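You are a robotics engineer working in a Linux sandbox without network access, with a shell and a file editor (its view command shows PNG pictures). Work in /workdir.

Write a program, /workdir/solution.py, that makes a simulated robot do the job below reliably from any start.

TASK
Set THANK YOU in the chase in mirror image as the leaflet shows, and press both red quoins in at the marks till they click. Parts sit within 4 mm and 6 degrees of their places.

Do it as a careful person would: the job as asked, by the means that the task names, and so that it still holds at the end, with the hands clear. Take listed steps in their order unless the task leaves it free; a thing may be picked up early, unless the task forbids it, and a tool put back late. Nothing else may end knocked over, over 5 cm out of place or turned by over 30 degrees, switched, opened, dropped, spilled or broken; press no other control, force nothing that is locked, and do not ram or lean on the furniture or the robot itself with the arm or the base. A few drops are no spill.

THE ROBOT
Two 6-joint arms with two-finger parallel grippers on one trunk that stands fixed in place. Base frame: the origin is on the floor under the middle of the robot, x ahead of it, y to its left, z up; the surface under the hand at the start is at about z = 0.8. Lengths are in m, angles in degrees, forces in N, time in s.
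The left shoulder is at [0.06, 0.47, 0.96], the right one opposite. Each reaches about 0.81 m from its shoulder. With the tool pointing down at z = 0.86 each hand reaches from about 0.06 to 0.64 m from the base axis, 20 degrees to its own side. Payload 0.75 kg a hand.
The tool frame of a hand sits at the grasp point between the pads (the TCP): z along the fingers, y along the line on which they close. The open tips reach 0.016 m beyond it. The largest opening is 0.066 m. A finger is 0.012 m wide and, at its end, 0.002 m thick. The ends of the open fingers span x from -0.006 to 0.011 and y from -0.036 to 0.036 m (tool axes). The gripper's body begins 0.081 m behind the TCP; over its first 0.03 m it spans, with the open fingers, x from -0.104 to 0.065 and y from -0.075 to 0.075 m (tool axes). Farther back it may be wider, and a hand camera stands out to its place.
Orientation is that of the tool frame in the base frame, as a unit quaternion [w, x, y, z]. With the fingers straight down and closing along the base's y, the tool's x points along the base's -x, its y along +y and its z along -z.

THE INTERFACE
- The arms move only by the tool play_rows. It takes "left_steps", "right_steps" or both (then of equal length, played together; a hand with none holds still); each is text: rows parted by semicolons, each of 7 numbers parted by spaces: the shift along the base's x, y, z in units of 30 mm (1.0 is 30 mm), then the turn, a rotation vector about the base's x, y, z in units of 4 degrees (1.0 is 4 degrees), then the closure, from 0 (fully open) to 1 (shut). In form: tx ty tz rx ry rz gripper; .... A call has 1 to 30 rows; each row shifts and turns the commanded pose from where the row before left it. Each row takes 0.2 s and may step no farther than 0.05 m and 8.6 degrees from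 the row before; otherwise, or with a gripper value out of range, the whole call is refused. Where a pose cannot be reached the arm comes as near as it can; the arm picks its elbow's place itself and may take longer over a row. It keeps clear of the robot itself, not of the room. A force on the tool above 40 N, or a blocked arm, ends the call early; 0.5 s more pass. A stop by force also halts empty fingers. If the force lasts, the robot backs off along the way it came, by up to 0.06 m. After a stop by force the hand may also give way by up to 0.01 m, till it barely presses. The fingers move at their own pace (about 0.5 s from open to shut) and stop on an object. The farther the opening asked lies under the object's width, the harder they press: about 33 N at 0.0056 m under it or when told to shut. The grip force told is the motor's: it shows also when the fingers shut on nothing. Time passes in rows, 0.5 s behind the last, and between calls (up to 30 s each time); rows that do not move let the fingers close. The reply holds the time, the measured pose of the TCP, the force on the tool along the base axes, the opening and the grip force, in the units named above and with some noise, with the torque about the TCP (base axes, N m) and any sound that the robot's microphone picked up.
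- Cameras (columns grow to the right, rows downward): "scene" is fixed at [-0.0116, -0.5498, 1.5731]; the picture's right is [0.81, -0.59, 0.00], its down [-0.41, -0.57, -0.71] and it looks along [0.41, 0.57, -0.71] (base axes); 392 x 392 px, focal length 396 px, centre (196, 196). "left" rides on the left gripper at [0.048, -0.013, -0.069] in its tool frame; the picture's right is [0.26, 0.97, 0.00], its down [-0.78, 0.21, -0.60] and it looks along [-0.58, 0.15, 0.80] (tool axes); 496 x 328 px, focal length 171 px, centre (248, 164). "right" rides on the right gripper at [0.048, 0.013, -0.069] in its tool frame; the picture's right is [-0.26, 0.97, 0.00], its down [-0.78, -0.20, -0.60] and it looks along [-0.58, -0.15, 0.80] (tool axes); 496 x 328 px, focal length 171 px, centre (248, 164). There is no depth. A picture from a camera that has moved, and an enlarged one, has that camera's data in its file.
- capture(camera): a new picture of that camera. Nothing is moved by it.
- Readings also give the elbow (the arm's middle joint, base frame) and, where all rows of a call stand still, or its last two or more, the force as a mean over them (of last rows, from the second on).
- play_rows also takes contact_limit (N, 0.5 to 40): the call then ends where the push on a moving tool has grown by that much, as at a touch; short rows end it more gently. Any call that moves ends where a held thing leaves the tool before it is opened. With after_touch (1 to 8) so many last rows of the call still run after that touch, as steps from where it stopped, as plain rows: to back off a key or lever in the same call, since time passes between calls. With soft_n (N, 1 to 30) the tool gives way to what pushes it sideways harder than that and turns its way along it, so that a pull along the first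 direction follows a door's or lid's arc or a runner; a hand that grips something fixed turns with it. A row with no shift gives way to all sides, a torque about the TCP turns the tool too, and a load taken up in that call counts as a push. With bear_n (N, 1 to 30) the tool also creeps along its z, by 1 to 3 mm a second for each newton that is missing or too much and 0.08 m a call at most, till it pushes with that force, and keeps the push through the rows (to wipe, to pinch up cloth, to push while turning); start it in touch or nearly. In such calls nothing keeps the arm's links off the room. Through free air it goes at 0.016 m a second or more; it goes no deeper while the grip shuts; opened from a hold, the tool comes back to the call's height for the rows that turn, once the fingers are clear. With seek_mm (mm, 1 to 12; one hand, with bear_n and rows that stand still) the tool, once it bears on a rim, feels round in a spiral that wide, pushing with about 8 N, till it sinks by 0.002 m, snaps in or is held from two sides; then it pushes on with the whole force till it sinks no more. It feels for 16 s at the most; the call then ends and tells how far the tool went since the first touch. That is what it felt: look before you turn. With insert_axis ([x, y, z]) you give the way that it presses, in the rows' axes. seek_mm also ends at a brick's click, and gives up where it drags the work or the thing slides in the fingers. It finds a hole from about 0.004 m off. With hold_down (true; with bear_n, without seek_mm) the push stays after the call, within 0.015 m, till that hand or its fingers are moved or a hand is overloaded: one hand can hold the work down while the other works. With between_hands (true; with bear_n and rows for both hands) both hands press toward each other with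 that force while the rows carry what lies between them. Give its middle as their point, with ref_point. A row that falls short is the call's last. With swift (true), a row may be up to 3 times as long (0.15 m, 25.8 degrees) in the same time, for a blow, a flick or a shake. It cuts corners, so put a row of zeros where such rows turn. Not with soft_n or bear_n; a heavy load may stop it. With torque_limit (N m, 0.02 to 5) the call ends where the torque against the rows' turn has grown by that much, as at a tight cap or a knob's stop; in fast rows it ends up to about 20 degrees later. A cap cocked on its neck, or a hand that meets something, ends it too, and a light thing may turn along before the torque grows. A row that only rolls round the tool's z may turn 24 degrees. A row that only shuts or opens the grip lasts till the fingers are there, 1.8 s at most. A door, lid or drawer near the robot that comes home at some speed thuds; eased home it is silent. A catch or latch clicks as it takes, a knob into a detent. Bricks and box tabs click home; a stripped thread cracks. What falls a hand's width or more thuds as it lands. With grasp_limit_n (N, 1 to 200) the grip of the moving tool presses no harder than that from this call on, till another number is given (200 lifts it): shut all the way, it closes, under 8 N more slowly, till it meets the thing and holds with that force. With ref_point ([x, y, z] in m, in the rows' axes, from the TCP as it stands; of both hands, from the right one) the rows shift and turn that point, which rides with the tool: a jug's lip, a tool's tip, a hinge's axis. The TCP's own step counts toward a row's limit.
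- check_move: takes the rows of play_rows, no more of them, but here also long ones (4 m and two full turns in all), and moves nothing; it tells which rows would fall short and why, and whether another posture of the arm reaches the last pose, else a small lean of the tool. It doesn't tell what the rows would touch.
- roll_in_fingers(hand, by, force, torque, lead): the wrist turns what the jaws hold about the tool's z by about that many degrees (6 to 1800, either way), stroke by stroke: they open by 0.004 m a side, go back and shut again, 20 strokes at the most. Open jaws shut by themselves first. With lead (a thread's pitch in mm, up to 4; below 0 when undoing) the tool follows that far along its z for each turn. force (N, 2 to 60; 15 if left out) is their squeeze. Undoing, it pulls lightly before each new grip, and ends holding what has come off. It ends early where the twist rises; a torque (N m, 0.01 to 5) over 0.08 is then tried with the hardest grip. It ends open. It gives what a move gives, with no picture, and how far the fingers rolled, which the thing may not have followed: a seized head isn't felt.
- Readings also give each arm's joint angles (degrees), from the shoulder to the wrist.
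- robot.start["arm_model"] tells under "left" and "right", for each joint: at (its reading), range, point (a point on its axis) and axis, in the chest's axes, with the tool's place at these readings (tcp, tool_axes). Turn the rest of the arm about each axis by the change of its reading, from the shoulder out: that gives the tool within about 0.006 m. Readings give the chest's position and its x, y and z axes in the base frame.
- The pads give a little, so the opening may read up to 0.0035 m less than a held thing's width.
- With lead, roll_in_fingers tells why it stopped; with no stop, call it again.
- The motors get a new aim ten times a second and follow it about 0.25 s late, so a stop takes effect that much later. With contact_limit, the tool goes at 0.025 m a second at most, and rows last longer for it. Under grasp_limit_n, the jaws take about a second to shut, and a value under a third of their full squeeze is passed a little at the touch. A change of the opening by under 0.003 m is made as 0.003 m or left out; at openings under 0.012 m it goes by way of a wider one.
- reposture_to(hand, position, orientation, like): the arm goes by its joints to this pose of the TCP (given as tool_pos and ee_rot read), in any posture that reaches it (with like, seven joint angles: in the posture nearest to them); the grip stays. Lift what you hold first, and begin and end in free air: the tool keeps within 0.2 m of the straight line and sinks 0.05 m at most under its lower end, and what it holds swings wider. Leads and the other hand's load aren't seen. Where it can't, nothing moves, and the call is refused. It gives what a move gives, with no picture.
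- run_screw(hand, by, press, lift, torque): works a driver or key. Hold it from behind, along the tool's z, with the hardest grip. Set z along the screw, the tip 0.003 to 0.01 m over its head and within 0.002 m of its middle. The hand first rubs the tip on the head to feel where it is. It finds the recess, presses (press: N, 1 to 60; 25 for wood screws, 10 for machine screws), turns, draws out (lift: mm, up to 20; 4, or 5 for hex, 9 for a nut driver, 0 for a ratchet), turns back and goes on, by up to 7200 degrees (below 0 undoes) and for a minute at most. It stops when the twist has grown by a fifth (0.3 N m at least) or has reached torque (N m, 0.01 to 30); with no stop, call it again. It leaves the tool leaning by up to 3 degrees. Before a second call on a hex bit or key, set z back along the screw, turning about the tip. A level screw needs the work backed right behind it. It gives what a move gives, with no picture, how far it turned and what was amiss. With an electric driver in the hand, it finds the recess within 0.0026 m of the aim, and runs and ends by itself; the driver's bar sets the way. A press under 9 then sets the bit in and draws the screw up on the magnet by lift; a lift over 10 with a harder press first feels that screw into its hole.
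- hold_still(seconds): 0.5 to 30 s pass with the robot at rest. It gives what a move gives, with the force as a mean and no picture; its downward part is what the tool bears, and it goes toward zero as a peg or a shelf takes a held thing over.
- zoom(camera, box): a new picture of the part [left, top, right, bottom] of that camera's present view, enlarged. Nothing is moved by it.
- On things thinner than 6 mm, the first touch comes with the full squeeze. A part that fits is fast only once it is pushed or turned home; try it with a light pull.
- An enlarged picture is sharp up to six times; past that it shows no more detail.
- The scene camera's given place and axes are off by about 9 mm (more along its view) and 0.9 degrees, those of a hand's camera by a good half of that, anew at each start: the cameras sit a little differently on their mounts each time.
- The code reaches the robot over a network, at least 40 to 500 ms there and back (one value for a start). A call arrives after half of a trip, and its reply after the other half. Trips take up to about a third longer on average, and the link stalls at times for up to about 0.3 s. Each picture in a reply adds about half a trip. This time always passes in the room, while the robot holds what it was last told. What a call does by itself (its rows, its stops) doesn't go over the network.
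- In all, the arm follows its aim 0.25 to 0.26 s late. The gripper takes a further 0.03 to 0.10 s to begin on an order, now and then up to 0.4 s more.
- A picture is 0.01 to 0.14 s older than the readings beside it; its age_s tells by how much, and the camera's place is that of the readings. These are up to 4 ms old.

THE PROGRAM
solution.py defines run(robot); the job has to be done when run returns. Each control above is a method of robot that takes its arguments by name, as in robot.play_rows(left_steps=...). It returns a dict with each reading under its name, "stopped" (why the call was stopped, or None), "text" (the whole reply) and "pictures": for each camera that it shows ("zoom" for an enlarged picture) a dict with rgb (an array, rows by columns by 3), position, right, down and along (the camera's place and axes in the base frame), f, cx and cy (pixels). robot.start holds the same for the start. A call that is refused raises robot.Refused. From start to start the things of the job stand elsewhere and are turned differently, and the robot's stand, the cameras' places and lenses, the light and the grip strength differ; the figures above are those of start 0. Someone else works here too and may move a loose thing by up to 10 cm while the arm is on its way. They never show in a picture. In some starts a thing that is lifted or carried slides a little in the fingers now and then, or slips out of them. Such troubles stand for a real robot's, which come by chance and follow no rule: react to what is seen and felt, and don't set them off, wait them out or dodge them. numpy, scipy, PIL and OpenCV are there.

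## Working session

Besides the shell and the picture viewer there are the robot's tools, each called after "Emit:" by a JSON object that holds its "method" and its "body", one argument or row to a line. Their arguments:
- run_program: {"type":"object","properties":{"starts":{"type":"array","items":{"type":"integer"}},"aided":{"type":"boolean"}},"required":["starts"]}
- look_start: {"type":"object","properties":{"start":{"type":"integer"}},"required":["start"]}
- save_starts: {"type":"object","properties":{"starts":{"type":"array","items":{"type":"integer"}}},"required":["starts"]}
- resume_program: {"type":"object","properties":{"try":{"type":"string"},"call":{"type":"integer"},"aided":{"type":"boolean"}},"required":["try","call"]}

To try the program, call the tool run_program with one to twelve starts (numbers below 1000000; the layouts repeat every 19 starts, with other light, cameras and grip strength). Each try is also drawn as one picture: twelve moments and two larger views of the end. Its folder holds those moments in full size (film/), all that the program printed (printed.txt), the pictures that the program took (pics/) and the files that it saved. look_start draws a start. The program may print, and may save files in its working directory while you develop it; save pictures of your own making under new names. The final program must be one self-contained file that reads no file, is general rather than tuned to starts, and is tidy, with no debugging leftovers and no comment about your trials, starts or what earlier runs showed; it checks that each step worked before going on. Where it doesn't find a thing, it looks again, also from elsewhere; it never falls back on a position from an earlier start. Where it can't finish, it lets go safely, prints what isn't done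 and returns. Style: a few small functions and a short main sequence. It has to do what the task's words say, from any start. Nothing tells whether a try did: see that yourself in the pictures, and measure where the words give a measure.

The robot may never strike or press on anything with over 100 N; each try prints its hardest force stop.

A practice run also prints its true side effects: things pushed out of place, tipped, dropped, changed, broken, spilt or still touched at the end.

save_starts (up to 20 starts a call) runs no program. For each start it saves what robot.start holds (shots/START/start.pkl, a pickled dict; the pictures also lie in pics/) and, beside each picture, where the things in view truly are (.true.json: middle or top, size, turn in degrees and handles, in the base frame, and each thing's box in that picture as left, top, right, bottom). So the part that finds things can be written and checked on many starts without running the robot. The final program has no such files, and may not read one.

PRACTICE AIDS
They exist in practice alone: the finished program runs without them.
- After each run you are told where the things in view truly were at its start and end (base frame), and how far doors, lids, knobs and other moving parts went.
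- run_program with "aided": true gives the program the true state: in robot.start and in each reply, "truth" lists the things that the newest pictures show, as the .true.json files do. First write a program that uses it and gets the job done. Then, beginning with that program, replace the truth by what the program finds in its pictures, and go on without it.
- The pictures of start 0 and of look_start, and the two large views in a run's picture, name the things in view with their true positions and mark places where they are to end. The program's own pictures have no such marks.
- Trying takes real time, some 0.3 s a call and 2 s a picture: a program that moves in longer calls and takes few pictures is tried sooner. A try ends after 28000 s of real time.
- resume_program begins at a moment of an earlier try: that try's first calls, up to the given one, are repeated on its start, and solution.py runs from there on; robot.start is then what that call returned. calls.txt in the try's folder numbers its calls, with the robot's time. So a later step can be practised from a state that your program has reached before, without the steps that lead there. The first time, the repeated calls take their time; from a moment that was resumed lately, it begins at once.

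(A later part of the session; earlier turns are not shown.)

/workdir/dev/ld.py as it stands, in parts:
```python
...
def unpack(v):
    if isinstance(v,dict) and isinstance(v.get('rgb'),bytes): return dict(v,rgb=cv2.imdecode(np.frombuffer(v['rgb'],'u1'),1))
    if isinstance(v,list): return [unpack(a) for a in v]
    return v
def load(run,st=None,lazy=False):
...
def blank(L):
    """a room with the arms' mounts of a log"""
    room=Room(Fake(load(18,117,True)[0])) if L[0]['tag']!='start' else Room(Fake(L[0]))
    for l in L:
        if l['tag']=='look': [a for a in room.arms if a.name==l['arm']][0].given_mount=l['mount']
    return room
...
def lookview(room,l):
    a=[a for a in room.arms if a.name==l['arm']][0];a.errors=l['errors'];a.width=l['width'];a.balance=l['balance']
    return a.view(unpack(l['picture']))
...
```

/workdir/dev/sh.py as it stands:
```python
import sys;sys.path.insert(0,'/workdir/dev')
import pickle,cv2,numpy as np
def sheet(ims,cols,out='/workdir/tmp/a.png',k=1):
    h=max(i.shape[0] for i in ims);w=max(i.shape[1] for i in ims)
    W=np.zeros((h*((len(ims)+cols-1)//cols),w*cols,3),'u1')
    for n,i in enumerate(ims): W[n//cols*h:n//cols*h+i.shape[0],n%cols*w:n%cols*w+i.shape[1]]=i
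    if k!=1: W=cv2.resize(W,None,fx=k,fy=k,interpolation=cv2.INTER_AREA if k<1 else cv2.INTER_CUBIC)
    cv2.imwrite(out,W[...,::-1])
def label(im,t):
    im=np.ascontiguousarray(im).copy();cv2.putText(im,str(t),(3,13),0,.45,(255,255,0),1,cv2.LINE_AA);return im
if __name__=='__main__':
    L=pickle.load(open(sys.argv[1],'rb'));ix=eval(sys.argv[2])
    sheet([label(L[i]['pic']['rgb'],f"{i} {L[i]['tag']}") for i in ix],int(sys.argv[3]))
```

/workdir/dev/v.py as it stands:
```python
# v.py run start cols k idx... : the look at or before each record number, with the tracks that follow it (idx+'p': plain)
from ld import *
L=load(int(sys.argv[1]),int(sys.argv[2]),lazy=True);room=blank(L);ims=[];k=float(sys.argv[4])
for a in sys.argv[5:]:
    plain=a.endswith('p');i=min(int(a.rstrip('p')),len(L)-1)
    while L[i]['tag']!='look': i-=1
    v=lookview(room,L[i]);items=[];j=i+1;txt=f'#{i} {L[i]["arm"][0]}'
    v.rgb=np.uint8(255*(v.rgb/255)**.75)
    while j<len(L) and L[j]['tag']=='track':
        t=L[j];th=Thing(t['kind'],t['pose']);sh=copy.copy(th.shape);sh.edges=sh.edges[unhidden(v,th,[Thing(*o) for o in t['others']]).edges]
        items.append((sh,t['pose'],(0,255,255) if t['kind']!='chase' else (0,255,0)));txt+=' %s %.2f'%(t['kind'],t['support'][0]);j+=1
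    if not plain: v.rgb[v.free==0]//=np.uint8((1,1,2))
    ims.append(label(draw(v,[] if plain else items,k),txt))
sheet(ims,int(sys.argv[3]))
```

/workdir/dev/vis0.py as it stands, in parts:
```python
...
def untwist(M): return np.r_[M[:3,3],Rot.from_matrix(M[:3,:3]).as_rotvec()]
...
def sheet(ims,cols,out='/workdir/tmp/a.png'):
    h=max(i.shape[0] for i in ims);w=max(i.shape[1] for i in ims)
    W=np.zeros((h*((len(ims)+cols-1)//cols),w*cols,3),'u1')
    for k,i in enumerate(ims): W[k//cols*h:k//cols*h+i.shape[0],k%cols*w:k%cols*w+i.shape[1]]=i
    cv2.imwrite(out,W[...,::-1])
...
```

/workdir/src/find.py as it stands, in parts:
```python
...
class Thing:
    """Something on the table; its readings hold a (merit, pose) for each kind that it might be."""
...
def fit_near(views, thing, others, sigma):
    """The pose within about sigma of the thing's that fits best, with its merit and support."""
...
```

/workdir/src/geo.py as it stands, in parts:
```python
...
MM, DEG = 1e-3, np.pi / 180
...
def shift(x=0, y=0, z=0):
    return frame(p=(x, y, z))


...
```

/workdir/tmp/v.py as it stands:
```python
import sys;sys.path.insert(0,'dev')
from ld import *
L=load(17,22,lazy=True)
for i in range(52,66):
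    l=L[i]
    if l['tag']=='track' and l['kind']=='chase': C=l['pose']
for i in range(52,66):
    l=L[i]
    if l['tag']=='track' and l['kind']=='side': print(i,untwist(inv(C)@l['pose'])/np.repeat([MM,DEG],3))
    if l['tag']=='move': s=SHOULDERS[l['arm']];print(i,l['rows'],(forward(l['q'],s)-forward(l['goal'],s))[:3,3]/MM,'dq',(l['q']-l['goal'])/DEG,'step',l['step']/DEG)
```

```bash
cd /workdir && cat src/survey.py src/find.py
```

```text
from calib import *  #DEVIMPORT


# ---------------------------------------------------------------- looking over the table

STOCK = {"left": [*"THANKYOU", "heart", "heart", "quoin", "quoin"],
         "right": ["side"] * 2 + ["border"] * 2 + ["spacer"] * 3 + ["blue"]}


def zone(room, arm):
    """The corners of the stretch of table where this arm's parts lie."""
    near, far = ((-0.17, 0.09), (0.19, 0.56)) if arm.name == "left" else ((-0.19, -0.55), (0.16, -0.08))
    return room.chase.pose[:2, 3] + near, room.chase.pose[:2, 3] + far


def look_round(room, arm, points, views, count, distance=0.22):
    """Adds so many looks at the points, each from a new side, to the views."""
    for _ in range(count):
        room.face(arm, points, views, distance)
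        views.append(arm.look())


def find_leaflet(room, views):
    shape, count = SHAPES["leaflet"], 20000
    foot = frame(p=room.leaflet.pose[:3, 3] + RNG.normal(size=(count, 3)) * (0.04, 0.04, 0))
    poses = foot @ turn("z", RNG.normal(-np.pi / 2, 0.08, count)) @ turn("x", 62 * DEG)
    poses = climb(views, shape, poses, [5], 1, 2)
    pose = polish(views, shape, poses[0][np.argsort(-poses[1])[:10]], 3 * MM)
    note("leaflet", pose[:3, 3] - room.chase.pose[:3, 3], np.arctan2(pose[1, 0], pose[0, 0]) / DEG, np.arccos(pose[2, 2]) / DEG, support(views, shape, pose))  #DEV
    if support(views, shape, pose)[0] > 0.3:
        room.leaflet.pose = flat(pose, pose[2, 3]) @ turn("x", 62 * DEG)


def find_mat(views, place):
    shape, count = SHAPES["mat"], 6000
    poses = shift(*place, TABLE) @ twist(RNG.normal(size=(count, 6)) * (0.03, 0.03, 0, 0, 0, 0.06))
    poses, merits = climb(views, shape, poses, [5], 1, 3)
    poses, merits = climb(views, shape, poses[np.argsort(-merits)[:10]], (4, 3, 2, 1.4), every=2, free=np.array([1, 1, 0.3, 0, 0, 1]))
    pose = refine(views, shape, poses[merits.argmax()], np.array([10, 10, 2, 5, 5, 50]) * MM, (4, 3, 2))[0]
    note("mat", pose[:3, 3], support(views, shape, pose))  #DEV
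    return Thing("mat", flat(pose))


def doubtful(views, part):
    rivals = [merit for kind, (merit, _) in part.readings.items() if kind != part.kind]
    return part.readings[part.kind][0] - max(rivals + [0]) < 25 or support(views, part.shape, part.pose)[0] < 0.38


def missing(wanted, parts):
    return list((collections.Counter(wanted) - collections.Counter(part.kind for part in parts)).elements())


def bed(room, part):
    """Lays a part that seems to lie nearly flat exactly on the mat, the chase or the table."""
    pose = levelled(part.shape, part.pose[None])[0]
    raised = any(distances(apply(inv(thing.pose), part.middle[None]) * (1, 1, 0), thing.shape.boxes) < MM for thing in room.mats + [room.chase])
    pose = seated(part.shape, pose, MAT if raised else TABLE)
    rises = (apply(part.pose, part.shape.hull) - apply(pose, part.shape.hull))[:, 2]
    if np.ptp(rises) < 3.5 * MM and abs(rises.mean()) < 4 * MM:
        part.pose = pose


def gather(room, arm, wanted, lo, hi, views):
    """Finds the wanted parts between lo and hi, with more looks for the missing and the doubtful ones."""
    known, parts = [thing for thing in room.things() if thing.kind not in ("mat", "clutter")], []
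    for again in range(4):
        if missing(wanted, parts):
            look_round(room, arm, spread(lo, hi, 0.82), views, 3 * (again > 0))
            parts = assign(parts + find_parts(views, missing(wanted, parts), lo, hi, known + parts), wanted)
        unsure = [part for part in parts if doubtful(views, part)] * (again < 2)
        note("gather", "missing", missing(wanted, parts), "unsure", [part.kind for part in unsure])  #DEV
        for part in unsure:
            look_round(room, arm, apply(part.pose, part.shape.hull), views, 2, 0.14)
        parts = assign([reread(views, likes(part.kind), part.shape, part.pose) if part in unsure else part for part in parts], wanted)
    for part in parts:
        bed(room, part)
    room.loose += parts
    return parts


def search(room, part):
    """Looks for a lost part round the place where it was last seen, then farther off."""
    place = part.middle[:2]
    for radius in (0.11, 0.2, 0.3):
        arm = min(room.arms, key=lambda arm: norm(arm.shoulder[:2] - place))
        lo, hi, views = np.maximum(place - radius, (0.15, -0.7)), np.minimum(place + radius, (0.72, 0.7)), []
        look_round(room, arm, spread(lo, hi, 0.82), views, 5, 0.2)
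        if gather(room, arm, [part.kind], lo, hi, views):
            return room.lost.remove(part)
    raise Failure(f"a {part.kind} part is lost")


def filled_chase(room):
    """The shape of the chase without what the parts in it hide, and with the colours of their tops."""
    shape = copy.copy(room.chase.shape)
    if room.placed:
        shape.edges = shape.edges[abs(shape.edges[:, 0, :2]).max(1) > 0.085]
    for part in room.placed:
        top = np.flatnonzero(part.shape.skin[:, 1, 2] > 0.5)[::5]
        places = apply(inv(room.chase.pose) @ part.pose, part.shape.skin[top, 0])
        shape.skin = np.r_[shape.skin, np.stack([places, part.shape.skin[top, 1]], 1)]
        shape.colour = np.r_[shape.colour, np.where(part.shape.colour[top] < 3, COLOURS.index("type"), part.shape.colour[top])]
    return shape


def follow_chase(room, arm):
    """Finds the chase anew, since it may have been moved: two looks have to agree."""
    views, poses, place = [], [], room.chase.pose[:3, 3]
    for _ in range(8):
        room.face(arm, spread(place[:2] - 0.12, place[:2] + 0.12, TABLE), views, 0.28)
        views.append(arm.look(WIDE))
        pose = spot_chase(views[-1], place, 0.12, filled_chase(room))
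        if pose is not None:
            if any(abs(apply(flat(pose), room.chase.shape.hull) - apply(flat(other), room.chase.shape.hull)).max() < 8 * MM for other in poses):
                return room.move_chase(flat(pose))
            poses.append(pose)
    raise Failure("the chase is lost")


def survey(room):
    for arm in room.arms[::-1]:
        (lo, hi), views = zone(room, arm), []
        look_round(room, arm, spread(lo, hi, 0.82), views, 8 if arm.name == "left" else 6)
        room.mats.append(find_mat(views, room.chase.pose[:2, 3] + (0.01, 0.3 * np.sign(arm.shoulder[1]))))
        if arm.name == "right":
            find_leaflet(room, views)
        else:
            room.clutter = Thing("clutter", shift(*room.mats[-1].pose[:3, 3] + (0.248, -0.14, 0)))
        gather(room, arm, STOCK[arm.name], lo, hi, views)
from vision import *  #DEVIMPORT


# ---------------------------------------------------------------- finding loose parts

class Thing:
    """Something on the table; its readings hold a (merit, pose) for each kind that it might be."""

    def __init__(self, kind, pose, readings=None):
        self.kind, self.pose, self.readings = kind, pose, readings

    @property
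    def shape(self):
        return SHAPES[self.kind]

    @property
    def middle(self):
        return middles(self.shape, self.pose)


QUARTERS = frame(Rotation.create_group("O").as_matrix())


def lowest(shape, poses):
    return apply(poses, shape.hull)[..., 2].min(-1)


def middles(shape, poses):
    return apply(poses, shape.middle[None])[..., 0, :]


def seated(shape, poses, height):
    poses = poses.copy()
    poses[..., 2, 3] += height - lowest(shape, poses)
    return poses


def distinct(shape, poses, merits, count, apart):
    """The best poses that stand apart from each other."""
    order, places, kept = np.argsort(-merits)[:2000], middles(shape, poses), []
    while len(order) and len(kept) < count:
        kept.append(order[0])
        order = order[norm(((places[order] - places[order[0]]) @ poses[order[0], :3, :3]) / apart, axis=1) > 1]
    return poses[kept]


def oddness(shape, poses):
    """The price of poses in which a part leans, floats, is sunk in the table or stands on its face."""
    afloat = np.maximum(abs(lowest(shape, poses) - 0.804) / MM - 6, 0)
    leaning = np.minimum((1 - abs(poses[:, 2, :3]).max(1)) / 0.004, 1)
    return 3 * afloat ** 2 + 8 * leaning + 200 * (poses[:, 2, 2] < -0.4)


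def levelled(shape, poses):
    """The poses turned about the part's middle to lie flat on their lowest face."""
    R = poses[:, :3, :3]
    axis = R[np.arange(len(R)), :, abs(R[:, 2]).argmax(1)]
    spin = np.cross(axis * np.sign(axis[:, 2:]), (0, 0, 1))
    spin *= (np.arccos(abs(axis[:, 2]).clip(0, 1)) / (norm(spin, axis=1) + 1e-9))[:, None]
    return frame(Rotation.from_rotvec(spin).as_matrix() @ R, middles(shape, poses)) @ shift(*-shape.middle)


def hunt(views, shape, poses, count, cost=oddness):
    """Whittles many guesses down to the best few, improving them on the way."""
    for blur, every, tries, keep in [(2.8, 5, 1, 60), (2.8, 5, 12, 20), (2, 4, 20, 8), (2, 3, 30, 4), (1.4, 2, 40, 2), (1, 2, 40, 1)]:
        poses, merits = climb(views, shape, poses, [blur], tries, every, cost=lambda poses: cost(shape, poses))
        poses, merits = poses[np.argsort(-merits)], -np.sort(-merits)
        cells, seen = np.round(middles(shape, poses[:20000])[:, :2] / 0.02), collections.Counter()
        ranks = np.array([seen.update([cell]) or seen[cell] for cell in map(tuple, cells)])
        poses = poses[np.flatnonzero(ranks <= keep * (1 if count > 2 else 99))[:keep * count]]
    return np.array([refine(views, shape, pose, 3 * MM * shape.lever)[0] for pose in poses])


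def resting(shape, spots, count):
    """Random poses of a part that stands, lies or leans over one of the spots."""
    rests = QUARTERS[(abs(QUARTERS[:, 2, :3]) @ shape.size < 0.04) & (QUARTERS[:, 2, 2] > -0.5)]
    odds = 1 + 3 * rests[:, 2, 2].round()
    poses = turn("z", RNG.uniform(0, 2 * np.pi, count)) @ RNG.choice(rests, count, p=odds / odds.sum()) @ shift(*-shape.middle)
    poses = jiggled(shape, poses, RNG.uniform(0, 3 * MM, (count, 1, 1)) * shape.lever * (RNG.random((count, 1, 1)) < 0.6), 2)[:, 1]
    poses[:, :2, 3] += RNG.choice(spots, count) + RNG.uniform(-2 * MM, 2 * MM, (count, 2))
    return seated(shape, poses, RNG.uniform(TABLE, MAT + MM, count))


def colour_share(views, colour, points):
    """In what share of the views each point shows that colour."""
    shown, seen = sum(view.sample(view.evidence(3)[1:-1, 1:-1, [3 + COLOURS.index(colour), 2]],
                                  view.pixels(apply(inv(view.camera), points))[None])[0] for view in views).T
    return (shown + seen) / (2 * seen + 0.6)


def support(views, shape, pose, blur=MM):
    """Which share of the shape's edges in view the pictures show, how well the colours fit, and the edges in view."""
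    edge, edges, colour, skin = sum(view.score(shape, pose[None], blur) for view in views)[:, 0]
    return edge / (edges + 5), colour / (skin + 5), edges


def seeing(views, shape, pose):
    return [view for view in views if view.score(shape, pose[None], 2 * MM, 3)[1, 0] > 5] or views


def likes(kind):
    """The kinds that a part of this kind might be taken for."""
    return list(GLYPHS) if kind in GLYPHS else [kind]


def reread(views, kinds, shape, pose):
    """A found thing read as each of the kinds, with any of its faces up."""
    views, readings = seeing(views, shape, pose), {}
    sites = np.r_[pose[None], levelled(shape, pose[None])]
    if shape.size[0] > 0.1:
        sites = (sites[:, None] @ frame(p=np.outer(range(-12, 13, 6), (MM, 0, 0)))).reshape(-1, 4, 4)
    for kind in kinds:
        new = SHAPES[kind]
        cost = functools.partial(oddness, new)
        poses = (sites[:, None] @ shift(*shape.middle) @ QUARTERS @ shift(*-new.middle)).reshape(-1, 4, 4)
        poses = poses[np.argsort(cost(poses) - merit(views, new, poses, 2.8 * MM, 2))[:max(12, 60 // len(kinds))]]
        poses, merits = climb(views, new, poses, (2, 2, 1.4), 20, 2, cost=cost)
        poses = climb(views, new, poses[np.argsort(-merits)[:max(2, 8 // len(kinds))]], (1.4, 1, 1), 50, 1, cost=cost)[0]
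        poses = np.array([refine(views, new, pose, 3 * MM * new.lever)[0] for pose in poses])
        merits = merit(views, new, poses, MM) - cost(poses)
        readings[kind] = merits.max(), poses[merits.argmax()]
    kind = max(readings, key=lambda kind: readings[kind][0])
    return Thing(kind, readings[kind][1], readings)


def unhidden(view, thing, others):
    """The view, blind to the points of the thing that are hidden in it."""
    view, shape = copy.copy(view), thing.shape
    points = apply(thing.pose, np.r_[shape.edges[:, 0], shape.skin[:, 0]])
    covered = [hidden((inv(t.pose) @ view.camera)[:3, 3], apply(inv(t.pose), points), t.shape.boxes) for t in [thing, *others]]
    edges, skin = np.split(~np.any(covered, 0), [len(shape.edges)])
    if edges.any() and skin.any():
        view.edges, view.skin = edges, skin
    return view


def fit_near(views, thing, others, sigma):
    """The pose within about sigma of the thing's that fits best, with its merit and support."""
    def cost(poses):
        return ((untwist(inv(thing.pose) @ poses) / sigma) ** 2).sum(1)

    views, shape = [unhidden(view, thing, others) for view in views], thing.shape
    poses = jiggled(shape, thing.pose[None], sigma, 600)[0]
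    poses = poses[np.argsort(cost(poses) - merit(views, shape, poses, 2 * MM, 2))[:5]]
    poses = np.r_[thing.pose[None], climb(views, shape, poses, (2, 1.4, 1), 30, 2, np.minimum(sigma / shape.lever / (3 * MM), 1), cost)[0]]
    poses = np.array([refine(views, shape, pose, sigma, centre=thing.pose)[0] for pose in poses])
    merits = merit(views, shape, poses, 0.7 * MM) - cost(poses)
    return poses[merits.argmax()], merits.max(), support(views, shape, poses[merits.argmax()])[0]


def track(views, thing, others, sigma, mishaps=(), toll=15):
    """Follows a thing from its known pose. Gives the new pose, its support, and whether it has
    jumped: by far more than sigma, or by one of the mishaps (moves in its own axes)."""
    guesses = [(np.eye(4), sigma), (np.eye(4), 5 * sigma)] + [(mishap, 2 * sigma) for mishap in mishaps]
    fits = [fit_near(views, Thing(thing.kind, thing.pose @ move), others, spread) for move, spread in guesses]
    best = np.argmax([merit - toll * (i > 0) for i, (_, merit, _) in enumerate(fits)])
    note("track", thing.kind, (untwist(inv(thing.pose) @ fits[best][0]) / np.repeat([MM, DEG], 3)).round(1), fits[best][2], "gain", np.round([fit[1] - fits[0][1] for fit in fits[1:]]), f"JUMP{best}" * int(best > 0))  #DEV
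    record("track", kind=thing.kind, before=thing.pose, pose=fits[best][0], fits=fits, sigma=sigma, cameras=[view.camera for view in views], others=[(t.kind, t.pose) for t in others], support=[fits[best][2]])  #DEV
    return fits[best][0], fits[best][2], best > 0


def distances(points, boxes):
    """From each point to the nearest box; below zero inside."""
    nearest = np.inf
    for lo, hi in boxes:
        out = np.maximum(lo - points, points - hi)
        nearest = np.minimum(nearest, norm(out.clip(0), axis=-1) + out.max(-1).clip(None, 0))
    return nearest


def overlap(thing, other):
    core = (thing.shape.skin[:, 0] + thing.shape.middle) / 2
    return (distances(apply(inv(other.pose) @ thing.pose, np.r_[core, thing.shape.skin[:, 0]]), other.shape.boxes) < -MM).mean() > 0.04


def assign(things, wanted):
    """Gives out the wanted kinds among the things so that their readings fit best."""
    merits = np.array([[max(thing.readings.get(kind, [0])[0], 0) for kind in wanted] for thing in things]).reshape(-1, len(wanted))
    chosen = [(things[i], wanted[j]) for i, j in zip(*linear_sum_assignment(-merits)) if merits[i, j] > 0]
    for thing, kind in chosen:
        thing.kind, thing.pose = kind, thing.readings[kind][1]
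    return [thing for thing, _ in chosen]


def find_parts(views, wanted, lo, hi, known):
    """Parts like the wanted kinds that the views show between lo and hi, beside the known things."""
    grid = np.mgrid[lo[0]:hi[0]:4 * MM, lo[1]:hi[1]:4 * MM, 0.818:0.819].reshape(3, -1).T
    for thing in known:
        grid = grid[distances(apply(inv(thing.pose), grid), thing.shape.boxes) > 3 * MM]
    things, families = [], collections.defaultdict(list)
    for kind in wanted:
        families["block" if kind in GLYPHS else "stick" if kind == "border" else kind].append(kind)
    for family, kinds in families.items():
        shape, count = SHAPES[family], int(1.4 * len(kinds) + 3)
        shares = colour_share(views, "red" if family == "quoin" else COLOURS[shape.colour[0]], grid)
        spots = grid[np.argsort(-shares)[:400 + 110 * len(kinds)], :2]
        poses = hunt(views, shape, resting(shape, spots, 60000), 3 * count)
        merits = merit(views, shape, poses, MM) - oddness(shape, poses)
        things += [reread(views, likes(kinds[0]), shape, pose) for pose in distinct(shape, poses, merits, count, shape.size * 0.4)]
    found = []
    for thing in sorted(things, key=lambda thing: -thing.readings[thing.kind][0]):
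        edges, colours, _ = support(views, thing.shape, thing.pose)
        if edges > 0.28 and colours > -0.1 and not any(overlap(thing, other) for other in known + found):
            found.append(thing)
    return found
```

```bash
cd /workdir && python3 dev/v.py 21 122 2 1.6 10p 20p 34p 39p && ls start0/pics
```

```text
000_left.json
000_left.png
000_right.json
000_right.png
000_scene.json
000_scene.png
```

View /workdir/tmp/a.png

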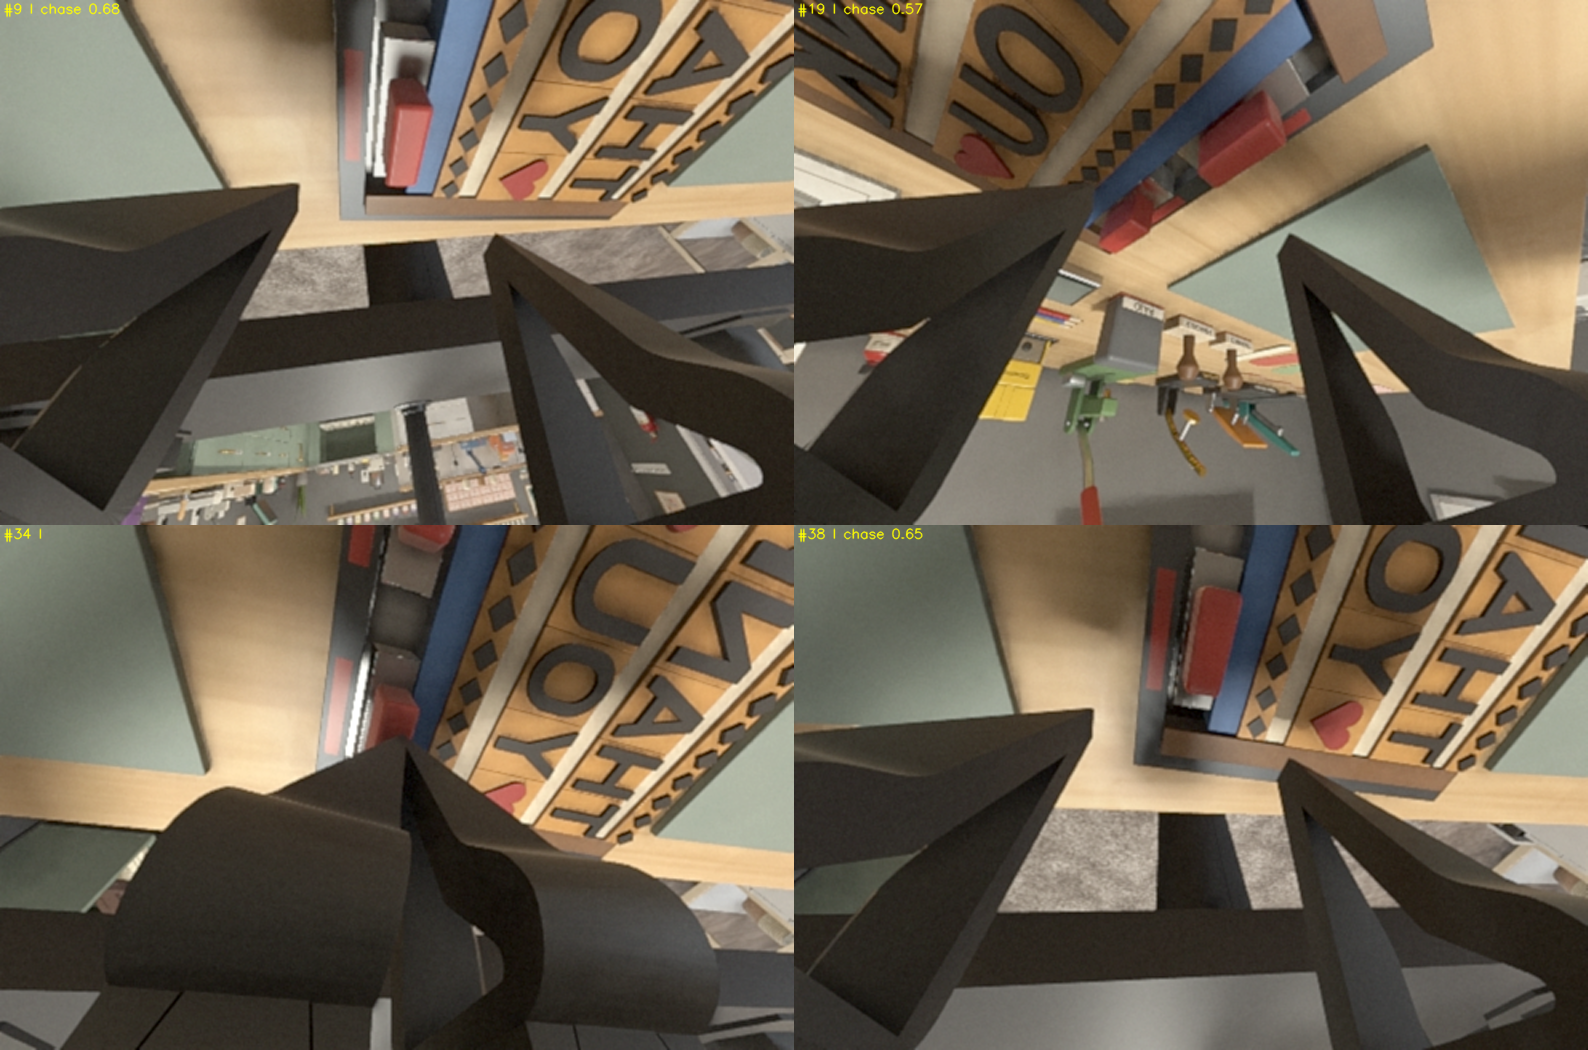

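View /workdir/runs/021_start122/film.png

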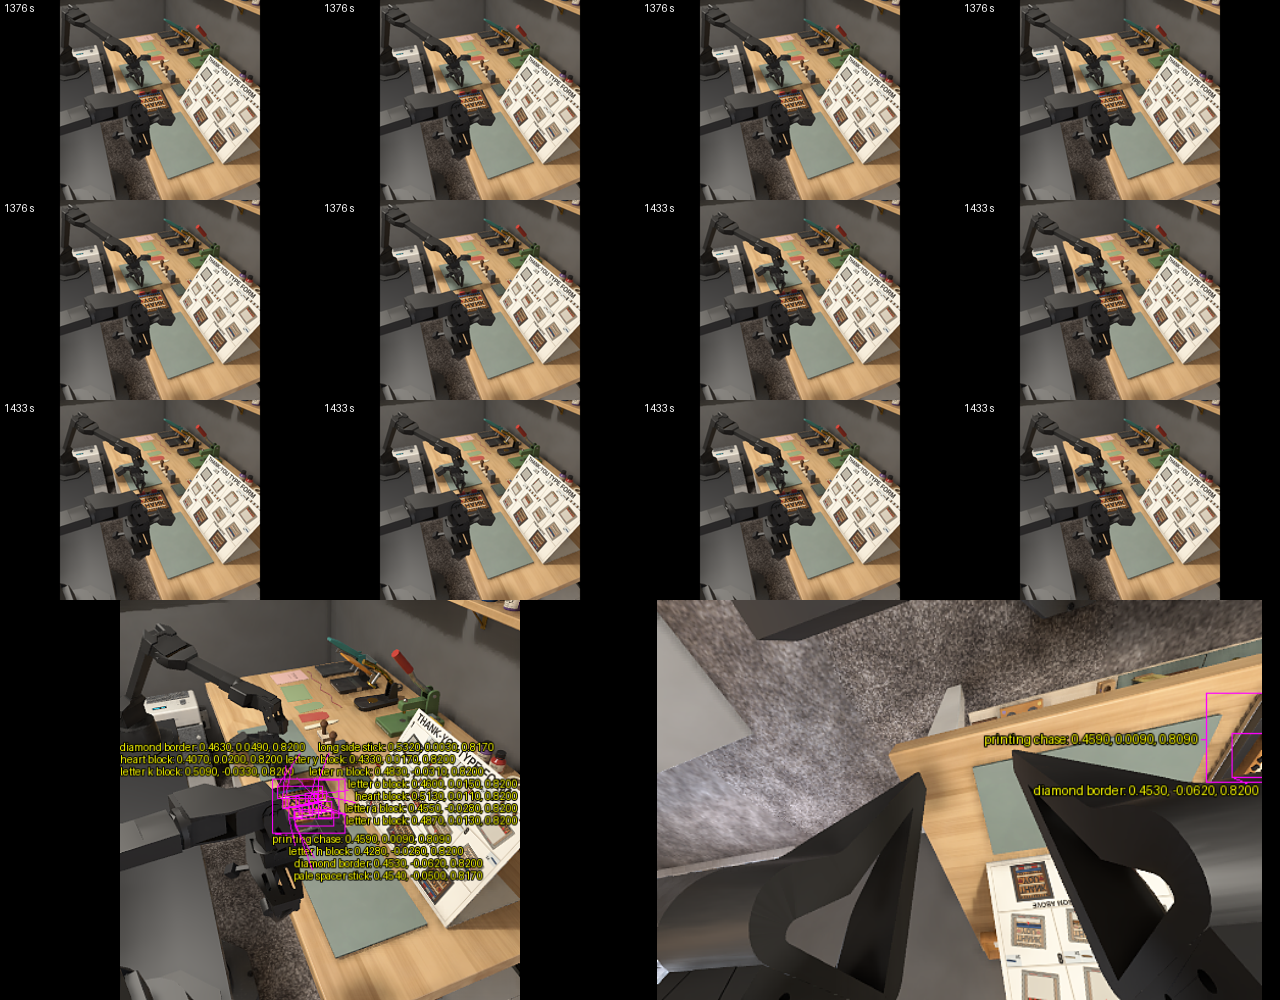

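```bash
cd /workdir && cat > dev/t_q.py <<'E'
from ld import *
L=load(21,122,lazy=True)
ims=[]
for i,l in enumerate(L):
    if l['tag']=='look':
        p=unpack(l['picture']);print(i,p['rgb'].shape,p['f'])
        if p['f']>200: ims.append(label(np.uint8(255*(p['rgb']/255)**.7),str(i)))
sheet(ims,2)
for l in L:
    if l['tag']=='press': print((l['aim']-l['q'])/DEG,l['F'],l['M'],l['q']/DEG)
E
python3 dev/t_q.py; cat dev/t_leaf.py; ls tmp | head -80
```

```text
4 (328, 496, 3) 171.1
6 (328, 496, 3) 273.7
9 (328, 496, 3) 171.1
11 (328, 496, 3) 273.7
14 (328, 496, 3) 171.1
16 (328, 496, 3) 273.7
19 (328, 496, 3) 171.1
21 (328, 496, 3) 273.7
24 (328, 496, 3) 171.1
34 (328, 496, 3) 171.1
38 (328, 496, 3) 171.1
40 (328, 496, 3) 273.7
43 (328, 496, 3) 171.1
45 (328, 496, 3) 273.7
[-0.11 -0.77 -0.01 -0.03 -0.64 -0.25] [-8.6, 9.2, -0.5] [-0.06, -0.06, 0.01] [-46.54  42.39  63.40   0.09  74.29 137.91]
[ 0.03 -0.28  0.34 -0.11 -1.07 -0.21] [-1.0, 1.2, 12.3] [0.27, 0.25, 0.0] [-46.67  42.31  63.48   0.17  73.88 137.87]
[ 0.18  0.12  0.80 -0.02 -1.37 -0.20] [-0.1, 0.2, 14.8] [0.25, 0.2, 0.01] [-46.82  42.34  63.42   0.08  73.35 137.86]
[ 0.24  0.68  0.92  0.08 -1.17 -0.17] [-0.1, -1.1, 18.7] [0.3, 0.2, -0.05] [-46.88  42.23  63.66  -0.02  72.33 137.82]
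[ 0.44  1.12  1.28  0.07 -1.33  0.15] [-0.3, -1.7, 25.6] [0.34, 0.26, -0.01] [-47.09  42.25  63.64  -0.01  71.68 137.50]
from ld import *
VERB[0]=1;ims=[]
for lay in range(19):
    room,arm,vs,tr=dataset(lay,'right');find_leaflet(room,vs);pickle.dump(room.leaflet.pose,open(f'tmp/leaf{lay}.pkl','wb'))
    v=max(vs,key=lambda v:v.score(SHAPES['leaflet'],room.leaflet.pose[None],MM)[1,0]);ims.append(draw(v,[(SHAPES['leaflet'],room.leaflet.pose,(255,0,255))],1))
sheet(ims[:8],4)
F0l.pkl
F0r.pkl
F10l.pkl
F10r.pkl
F11l.pkl
F11r.pkl
F12l.pkl
F12r.pkl
F13l.pkl
F13r.pkl
F14l.pkl
F14r.pkl
F15l.pkl
F15r.pkl
F16l.pkl
F16r.pkl
F17l.pkl
F17r.pkl
F18l.pkl
F18r.pkl
F1l.pkl
F1r.pkl
F2l.pkl
F2r.pkl
F3l.pkl
F3r.pkl
F4l.pkl
F4r.pkl
F5l.pkl
F5r.pkl
F6l.pkl
F6r.pkl
F7l.pkl
F7r.pkl
F8l.pkl
F8r.pkl
F9l.pkl
F9r.pkl
T0l.pkl
T0r.pkl
T10l.pkl
T10r.pkl
T11l.pkl
T11r.pkl
T12l.pkl
T12r.pkl
T13l.pkl
T13r.pkl
T14l.pkl
T14r.pkl
T15l.pkl
T15r.pkl
T16l.pkl
T16r.pkl
T17l.pkl
T17r.pkl
T18l.pkl
T18r.pkl
T1l.pkl
T1r.pkl
T2l.pkl
T2r.pkl
T3l.pkl
T3r.pkl
T4l.pkl
T4r.pkl
T5l.pkl
T5r.pkl
T6l.pkl
T6r.pkl
T7l.pkl
T7r.pkl
T8l.pkl
T8r.pkl
T9l.pkl
T9r.pkl
a.png
b.png
b1.txt
b2.txt
```

View /workdir/tmp/a.png

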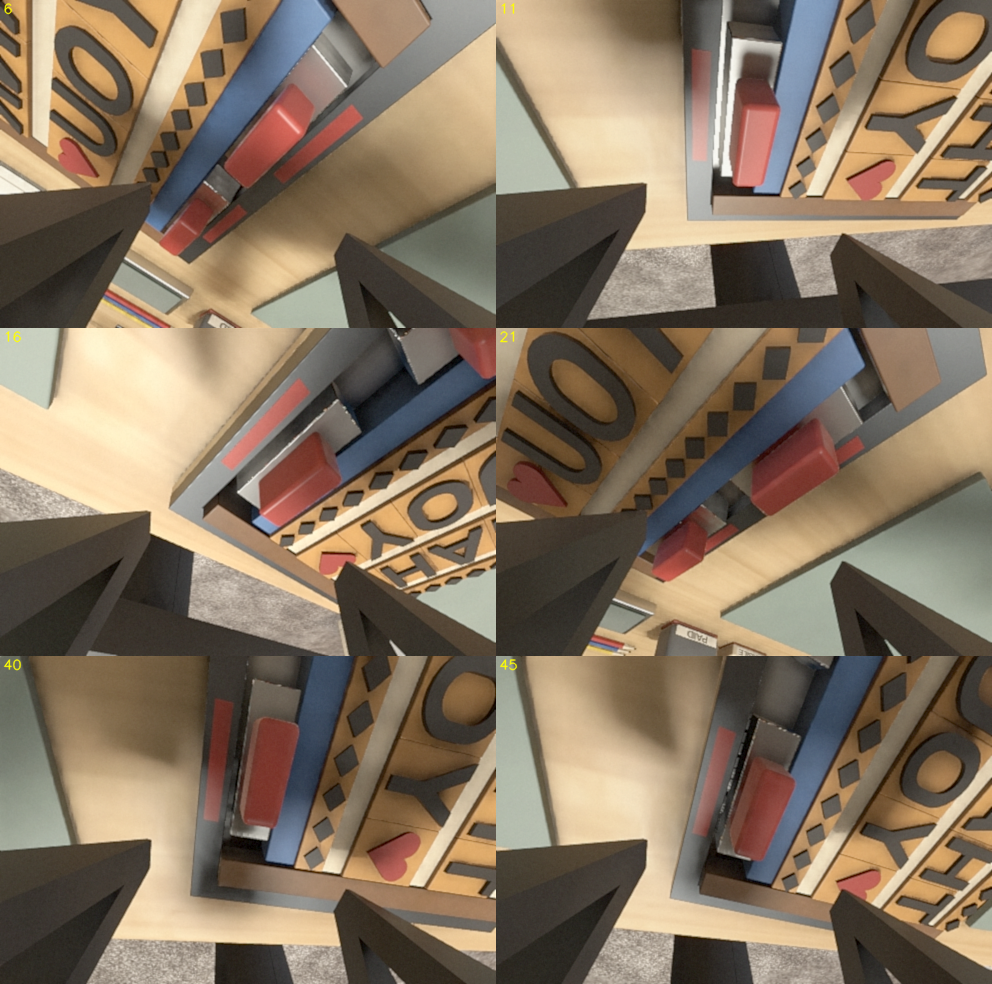

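```bash
cd /workdir && cat > dev/t_q2.py <<'E'
from ld import *
L=load(21,122,lazy=True)
ims=[]
for i,box in [(11,(160,0,330,230)),(40,(170,0,340,230)),(45,(170,20,340,250)),(16,(200,30,400,230)),(6,(190,20,400,270))]:
    p=unpack(L[i]['picture'])['rgb'][box[1]:box[3],box[0]:box[2]]
    p=cv2.resize(np.uint8(255*(p/255)**.6),(510,690),interpolation=cv2.INTER_CUBIC);ims.append(label(p,str(i)))
sheet(ims,3)
E
python3 dev/t_q2.py; cp tmp/a.png tmp/q.png; ls runs | head -40; grep -n -i "quoin" src/shapes.py; ls tmp/*.png
```

```text
002_start16
003_start16
004_start16
005_start16
006_start16
007_start16
008_start16
009_start1
009_start2
009_start3
010_start2
011_start100
011_start101
011_start102
011_start103
011_start104
011_start105
011_start106
011_start107
011_start108
011_start109
011_start110
011_start111
012_start108
013_start19
013_start20
014_start38
014_start39
014_start40
014_start41
014_start42
014_start43
014_start44
014_start45
014_start46
014_start47
014_start48
014_start49
015_start50
015_start51
170:    quoin=solid(50, 14.5, 15.3, "steel", 3).box((-14.7, -5.4, 15.3), (14.7, 5.4, 34.3), "red"),
tmp/a.png
tmp/b.png
tmp/q.png
tmp/scenes.png
```

View /workdir/tmp/q.png

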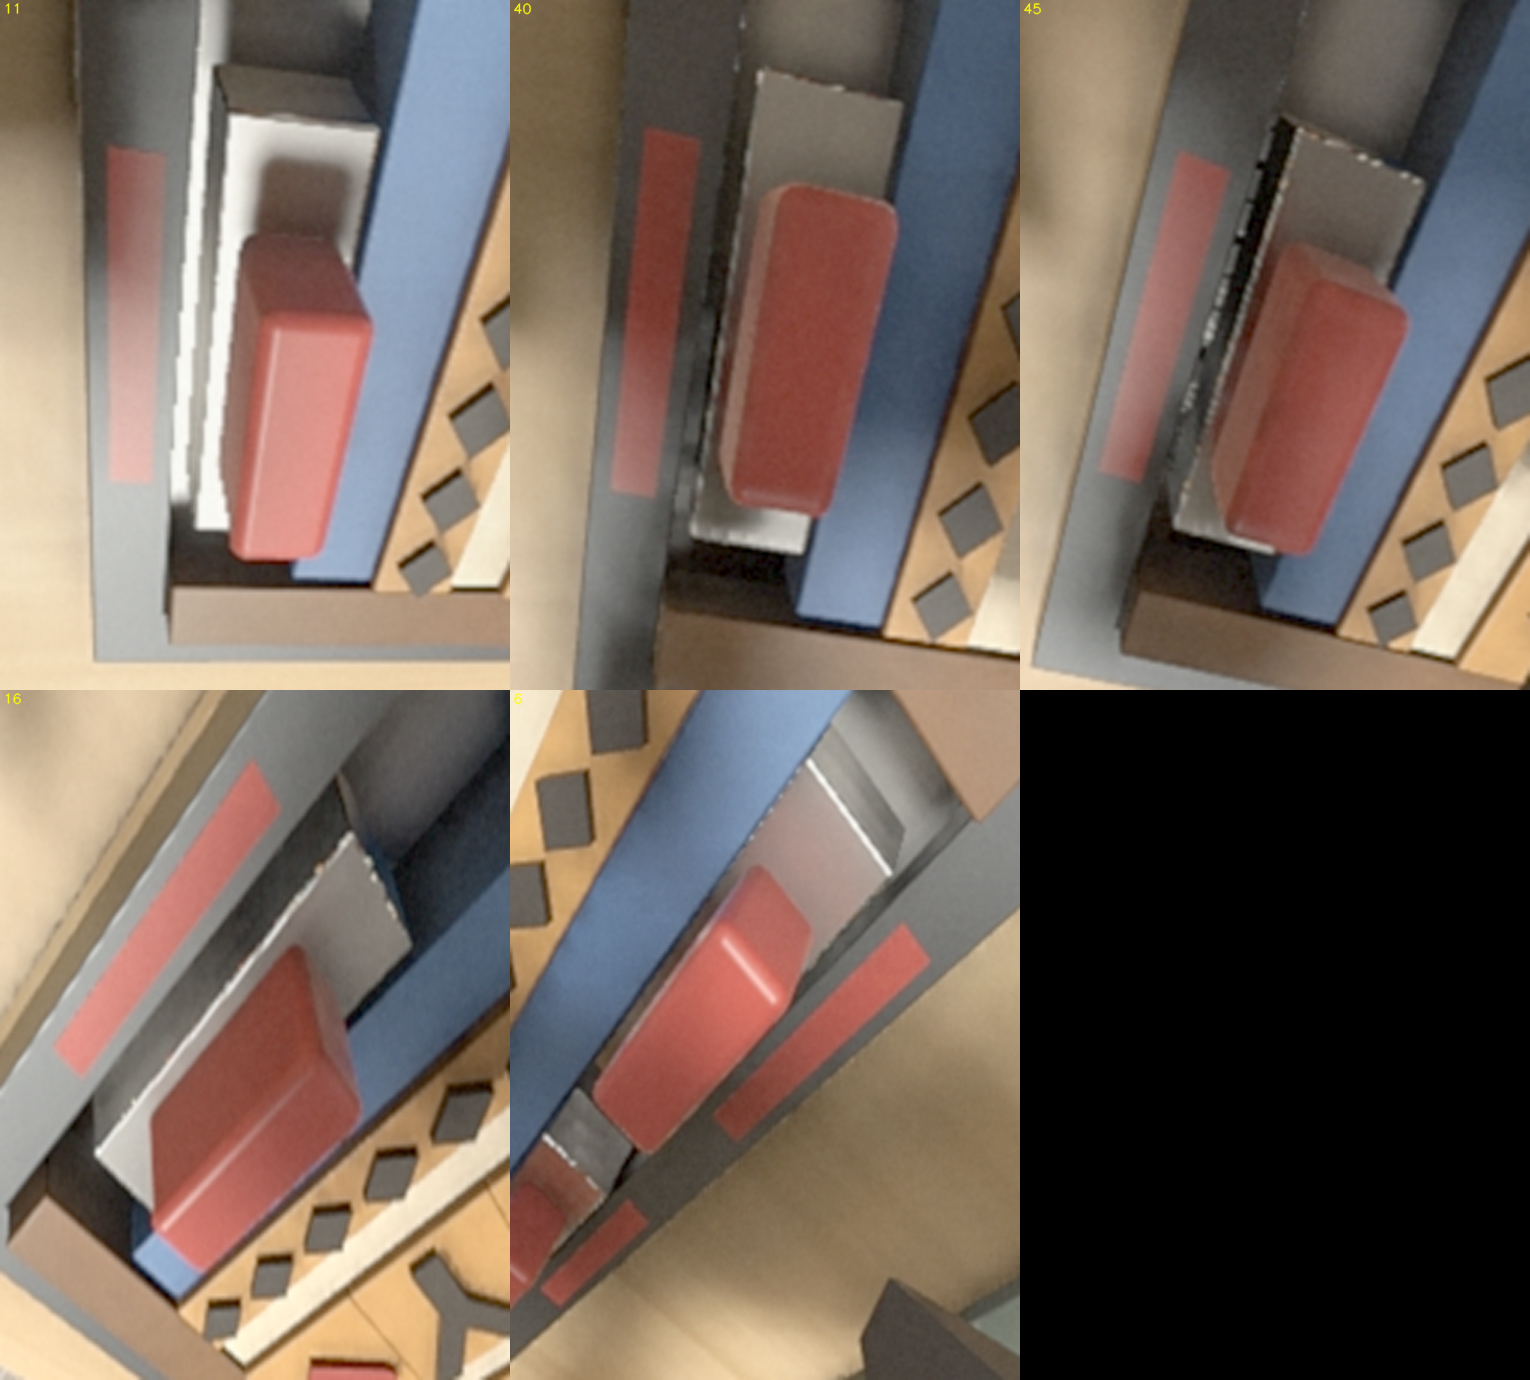

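```bash
cd /workdir && grep -il click runs/0{18,20,21}*/*.txt; tail -5 runs/018_start122/calls.txt | cut -c1-300; grep -n "quoin" runs/018_start122/notes.txt | tail -40; cat > dev/t_q3.py <<'E'
from ld import *
L=load(21,122,lazy=True);room=blank(L)
vs=[];ps=[]
for i,l in enumerate(L):
    if l['tag']=='track' and l['kind']=='chase':
        oth=[Thing(*o) for o in l['others']]
        if L[i+1]['tag']=='look' and L[i+1]['picture']['f']>200:
            v=lookview(room,L[i+1]);v.camera=inv(l['pose'])@v.camera;v.camera=shift(.45,0,.8)@v.camera;vs.append(v)
        last=l
C=shift(.45,0,.8)
oth=[Thing(k,C@inv(last['before'])@p) for k,p in last['others'] if k not in('mat','leaflet')]
for part in oth:
    if part.kind in('quoin','blue'):
      for V in (vs[:4],vs[4:]):
        pose,m,s=fit_near(V,part,[o for o in oth if o is not part]+[Thing('chase',C)],np.r_[3*MM,3*MM,3*MM,3*DEG,3*DEG,3*DEG])
        print(part.kind,untwist(inv(C)@part.pose)/np.repeat([MM,DEG],3),untwist(inv(C)@pose)/np.repeat([MM,DEG],3),s)
E
python3 dev/t_q3.py
```

```text
525 1419.4 s capture
526 1421.3 s play_rows
527 1421.6 s capture
528 1425.0 s play_rows
529 1425.3 s capture
487: 2201 #694 ===== quoin 18
488: 2201 #694 plan quoin left insert (3.475 0.330)
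490: 2205 #697 track quoin [ 0.2 -0.4  0.1  0.2 -0.  -0.1] 0.572 gain [1.] 
491: 2209 #699 clasp quoin 30.500 [-0.7  1.1  0.9 -0.2 -0.2  0.4]
492: 2212 #702 track quoin [ 0.   0.6  0.4 -1.   0.   0.2] 0.653 gain [  3. -31. -11. -19. -31.] 
493: 2212 #703 plan quoin left insert (0.181)
495: 2224 #706 track quoin [-0.   0.3  0.4 -2.3 -0.   0. ] 0.503 gain [  5. -15.  -2.   5.  -7.] 
497: 2234 #711 track quoin [-0.   0.5 -0.  -0.1 -0.  -0. ] 0.464 gain [ 3. -1.  0.  1.  3.] 
499: 2234 #713 inserted quoin (1.571 0 0) rise 0.142 0.671 [ 2.  -0.7  3.4  1.9 -0.  -0.3]
504: 2245 #722 track quoin [-2.5  0.8  0.6 -1.2  0.4 -0.3] 0.517 gain [  5. -15. -47. -20. -50. -33. -72. -67. -48. -69. -63.] 
505: 2245 #723 placed quoin [-2.5  0.8  0.6 -1.2  0.4 -0.3] 0.517 
506: 2245 #723 ===== quoin 19
507: 2245 #723 plan quoin left insert (3.476)
509: 2249 #726 track quoin [-0.8  0.4 -2.5  0.1 -2.2  0. ] 0.543 gain [4.] 
510: 2252 #728 clasp quoin 30.800 [-0.2  0.7  0.1 -0.   0.   0.2]
511: 2256 #731 track quoin [-0.   1.7 -0.1  1.5 -0.1 -0.1] 0.647 gain [  6. -15.  -1.  -5. -12.] 
512: 2256 #732 plan quoin left insert (0.634)
514: 2262 #735 track quoin [-0.   1.   0.2  1.8 -0.  -0.1] 0.555 gain [ 3. -3. -4.  1. -8.] 
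516: 2273 #740 track quoin [-0.   1.1  0.3  1.6 -0.1 -0.2] 0.616 gain [ 3. -7. -0.  5. -9.] 
518: 2273 #742 inserted quoin (1.571 0 0) rise -0.259 0.340 [ 1.3 -1.1  3.  -0.8  0.4  1. ]
523: 2285 #751 track quoin [-1.   1.4  0.4 -0.8 -0.3  1.4] 0.583 gain [  1.  -5. -20.  -6. -20. -38. -89. -67. -23. -82. -59.] 
524: 2285 #752 placed quoin [-1.   1.4  0.4 -0.8 -0.3  1.4] 0.583 
blue [  0.01 -53.01   8.02   0.05   0.05  -0.00] [  0.88 -51.82   8.25   0.38  -0.96   0.55] 0.77260137
blue [  0.01 -53.01   8.02   0.05   0.05  -0.00] [  0.57 -51.11   4.95  -0.42  -0.34   0.35] 0.7860108
quoin [-33.99 -68.51   8.04   0.05   0.05  -0.00] [-36.50 -67.44   8.99  -0.61  -0.22   1.02] 0.5429367
quoin [-33.99 -68.51   8.04   0.05   0.05  -0.00] [-36.32 -66.83   8.66   0.77  -0.14   0.02] 0.2736712
quoin [ 34.01 -68.51   7.97   0.05   0.05  -0.00] [ 32.82 -67.33   9.19  -1.86   0.25   0.25] 0.66913664
quoin [ 34.01 -68.51   7.97   0.05   0.05  -0.00] [ 32.42 -67.81   8.82  -1.91  -0.58   0.09] 0.6511957
```

```bash
cd /workdir && ls runs/00[2-9]_start*/pics runs/010*/pics runs/012*/pics runs/013*/pics 2>/dev/null | grep -c zoom; ls runs/002_start16/pics runs/003_start16/pics | head -40; ls pics | head
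```

```text
0ls: cannot access 'runs/002_start16/pics': No such file or directory
ls: cannot access 'runs/003_start16/pics': No such file or directory
```

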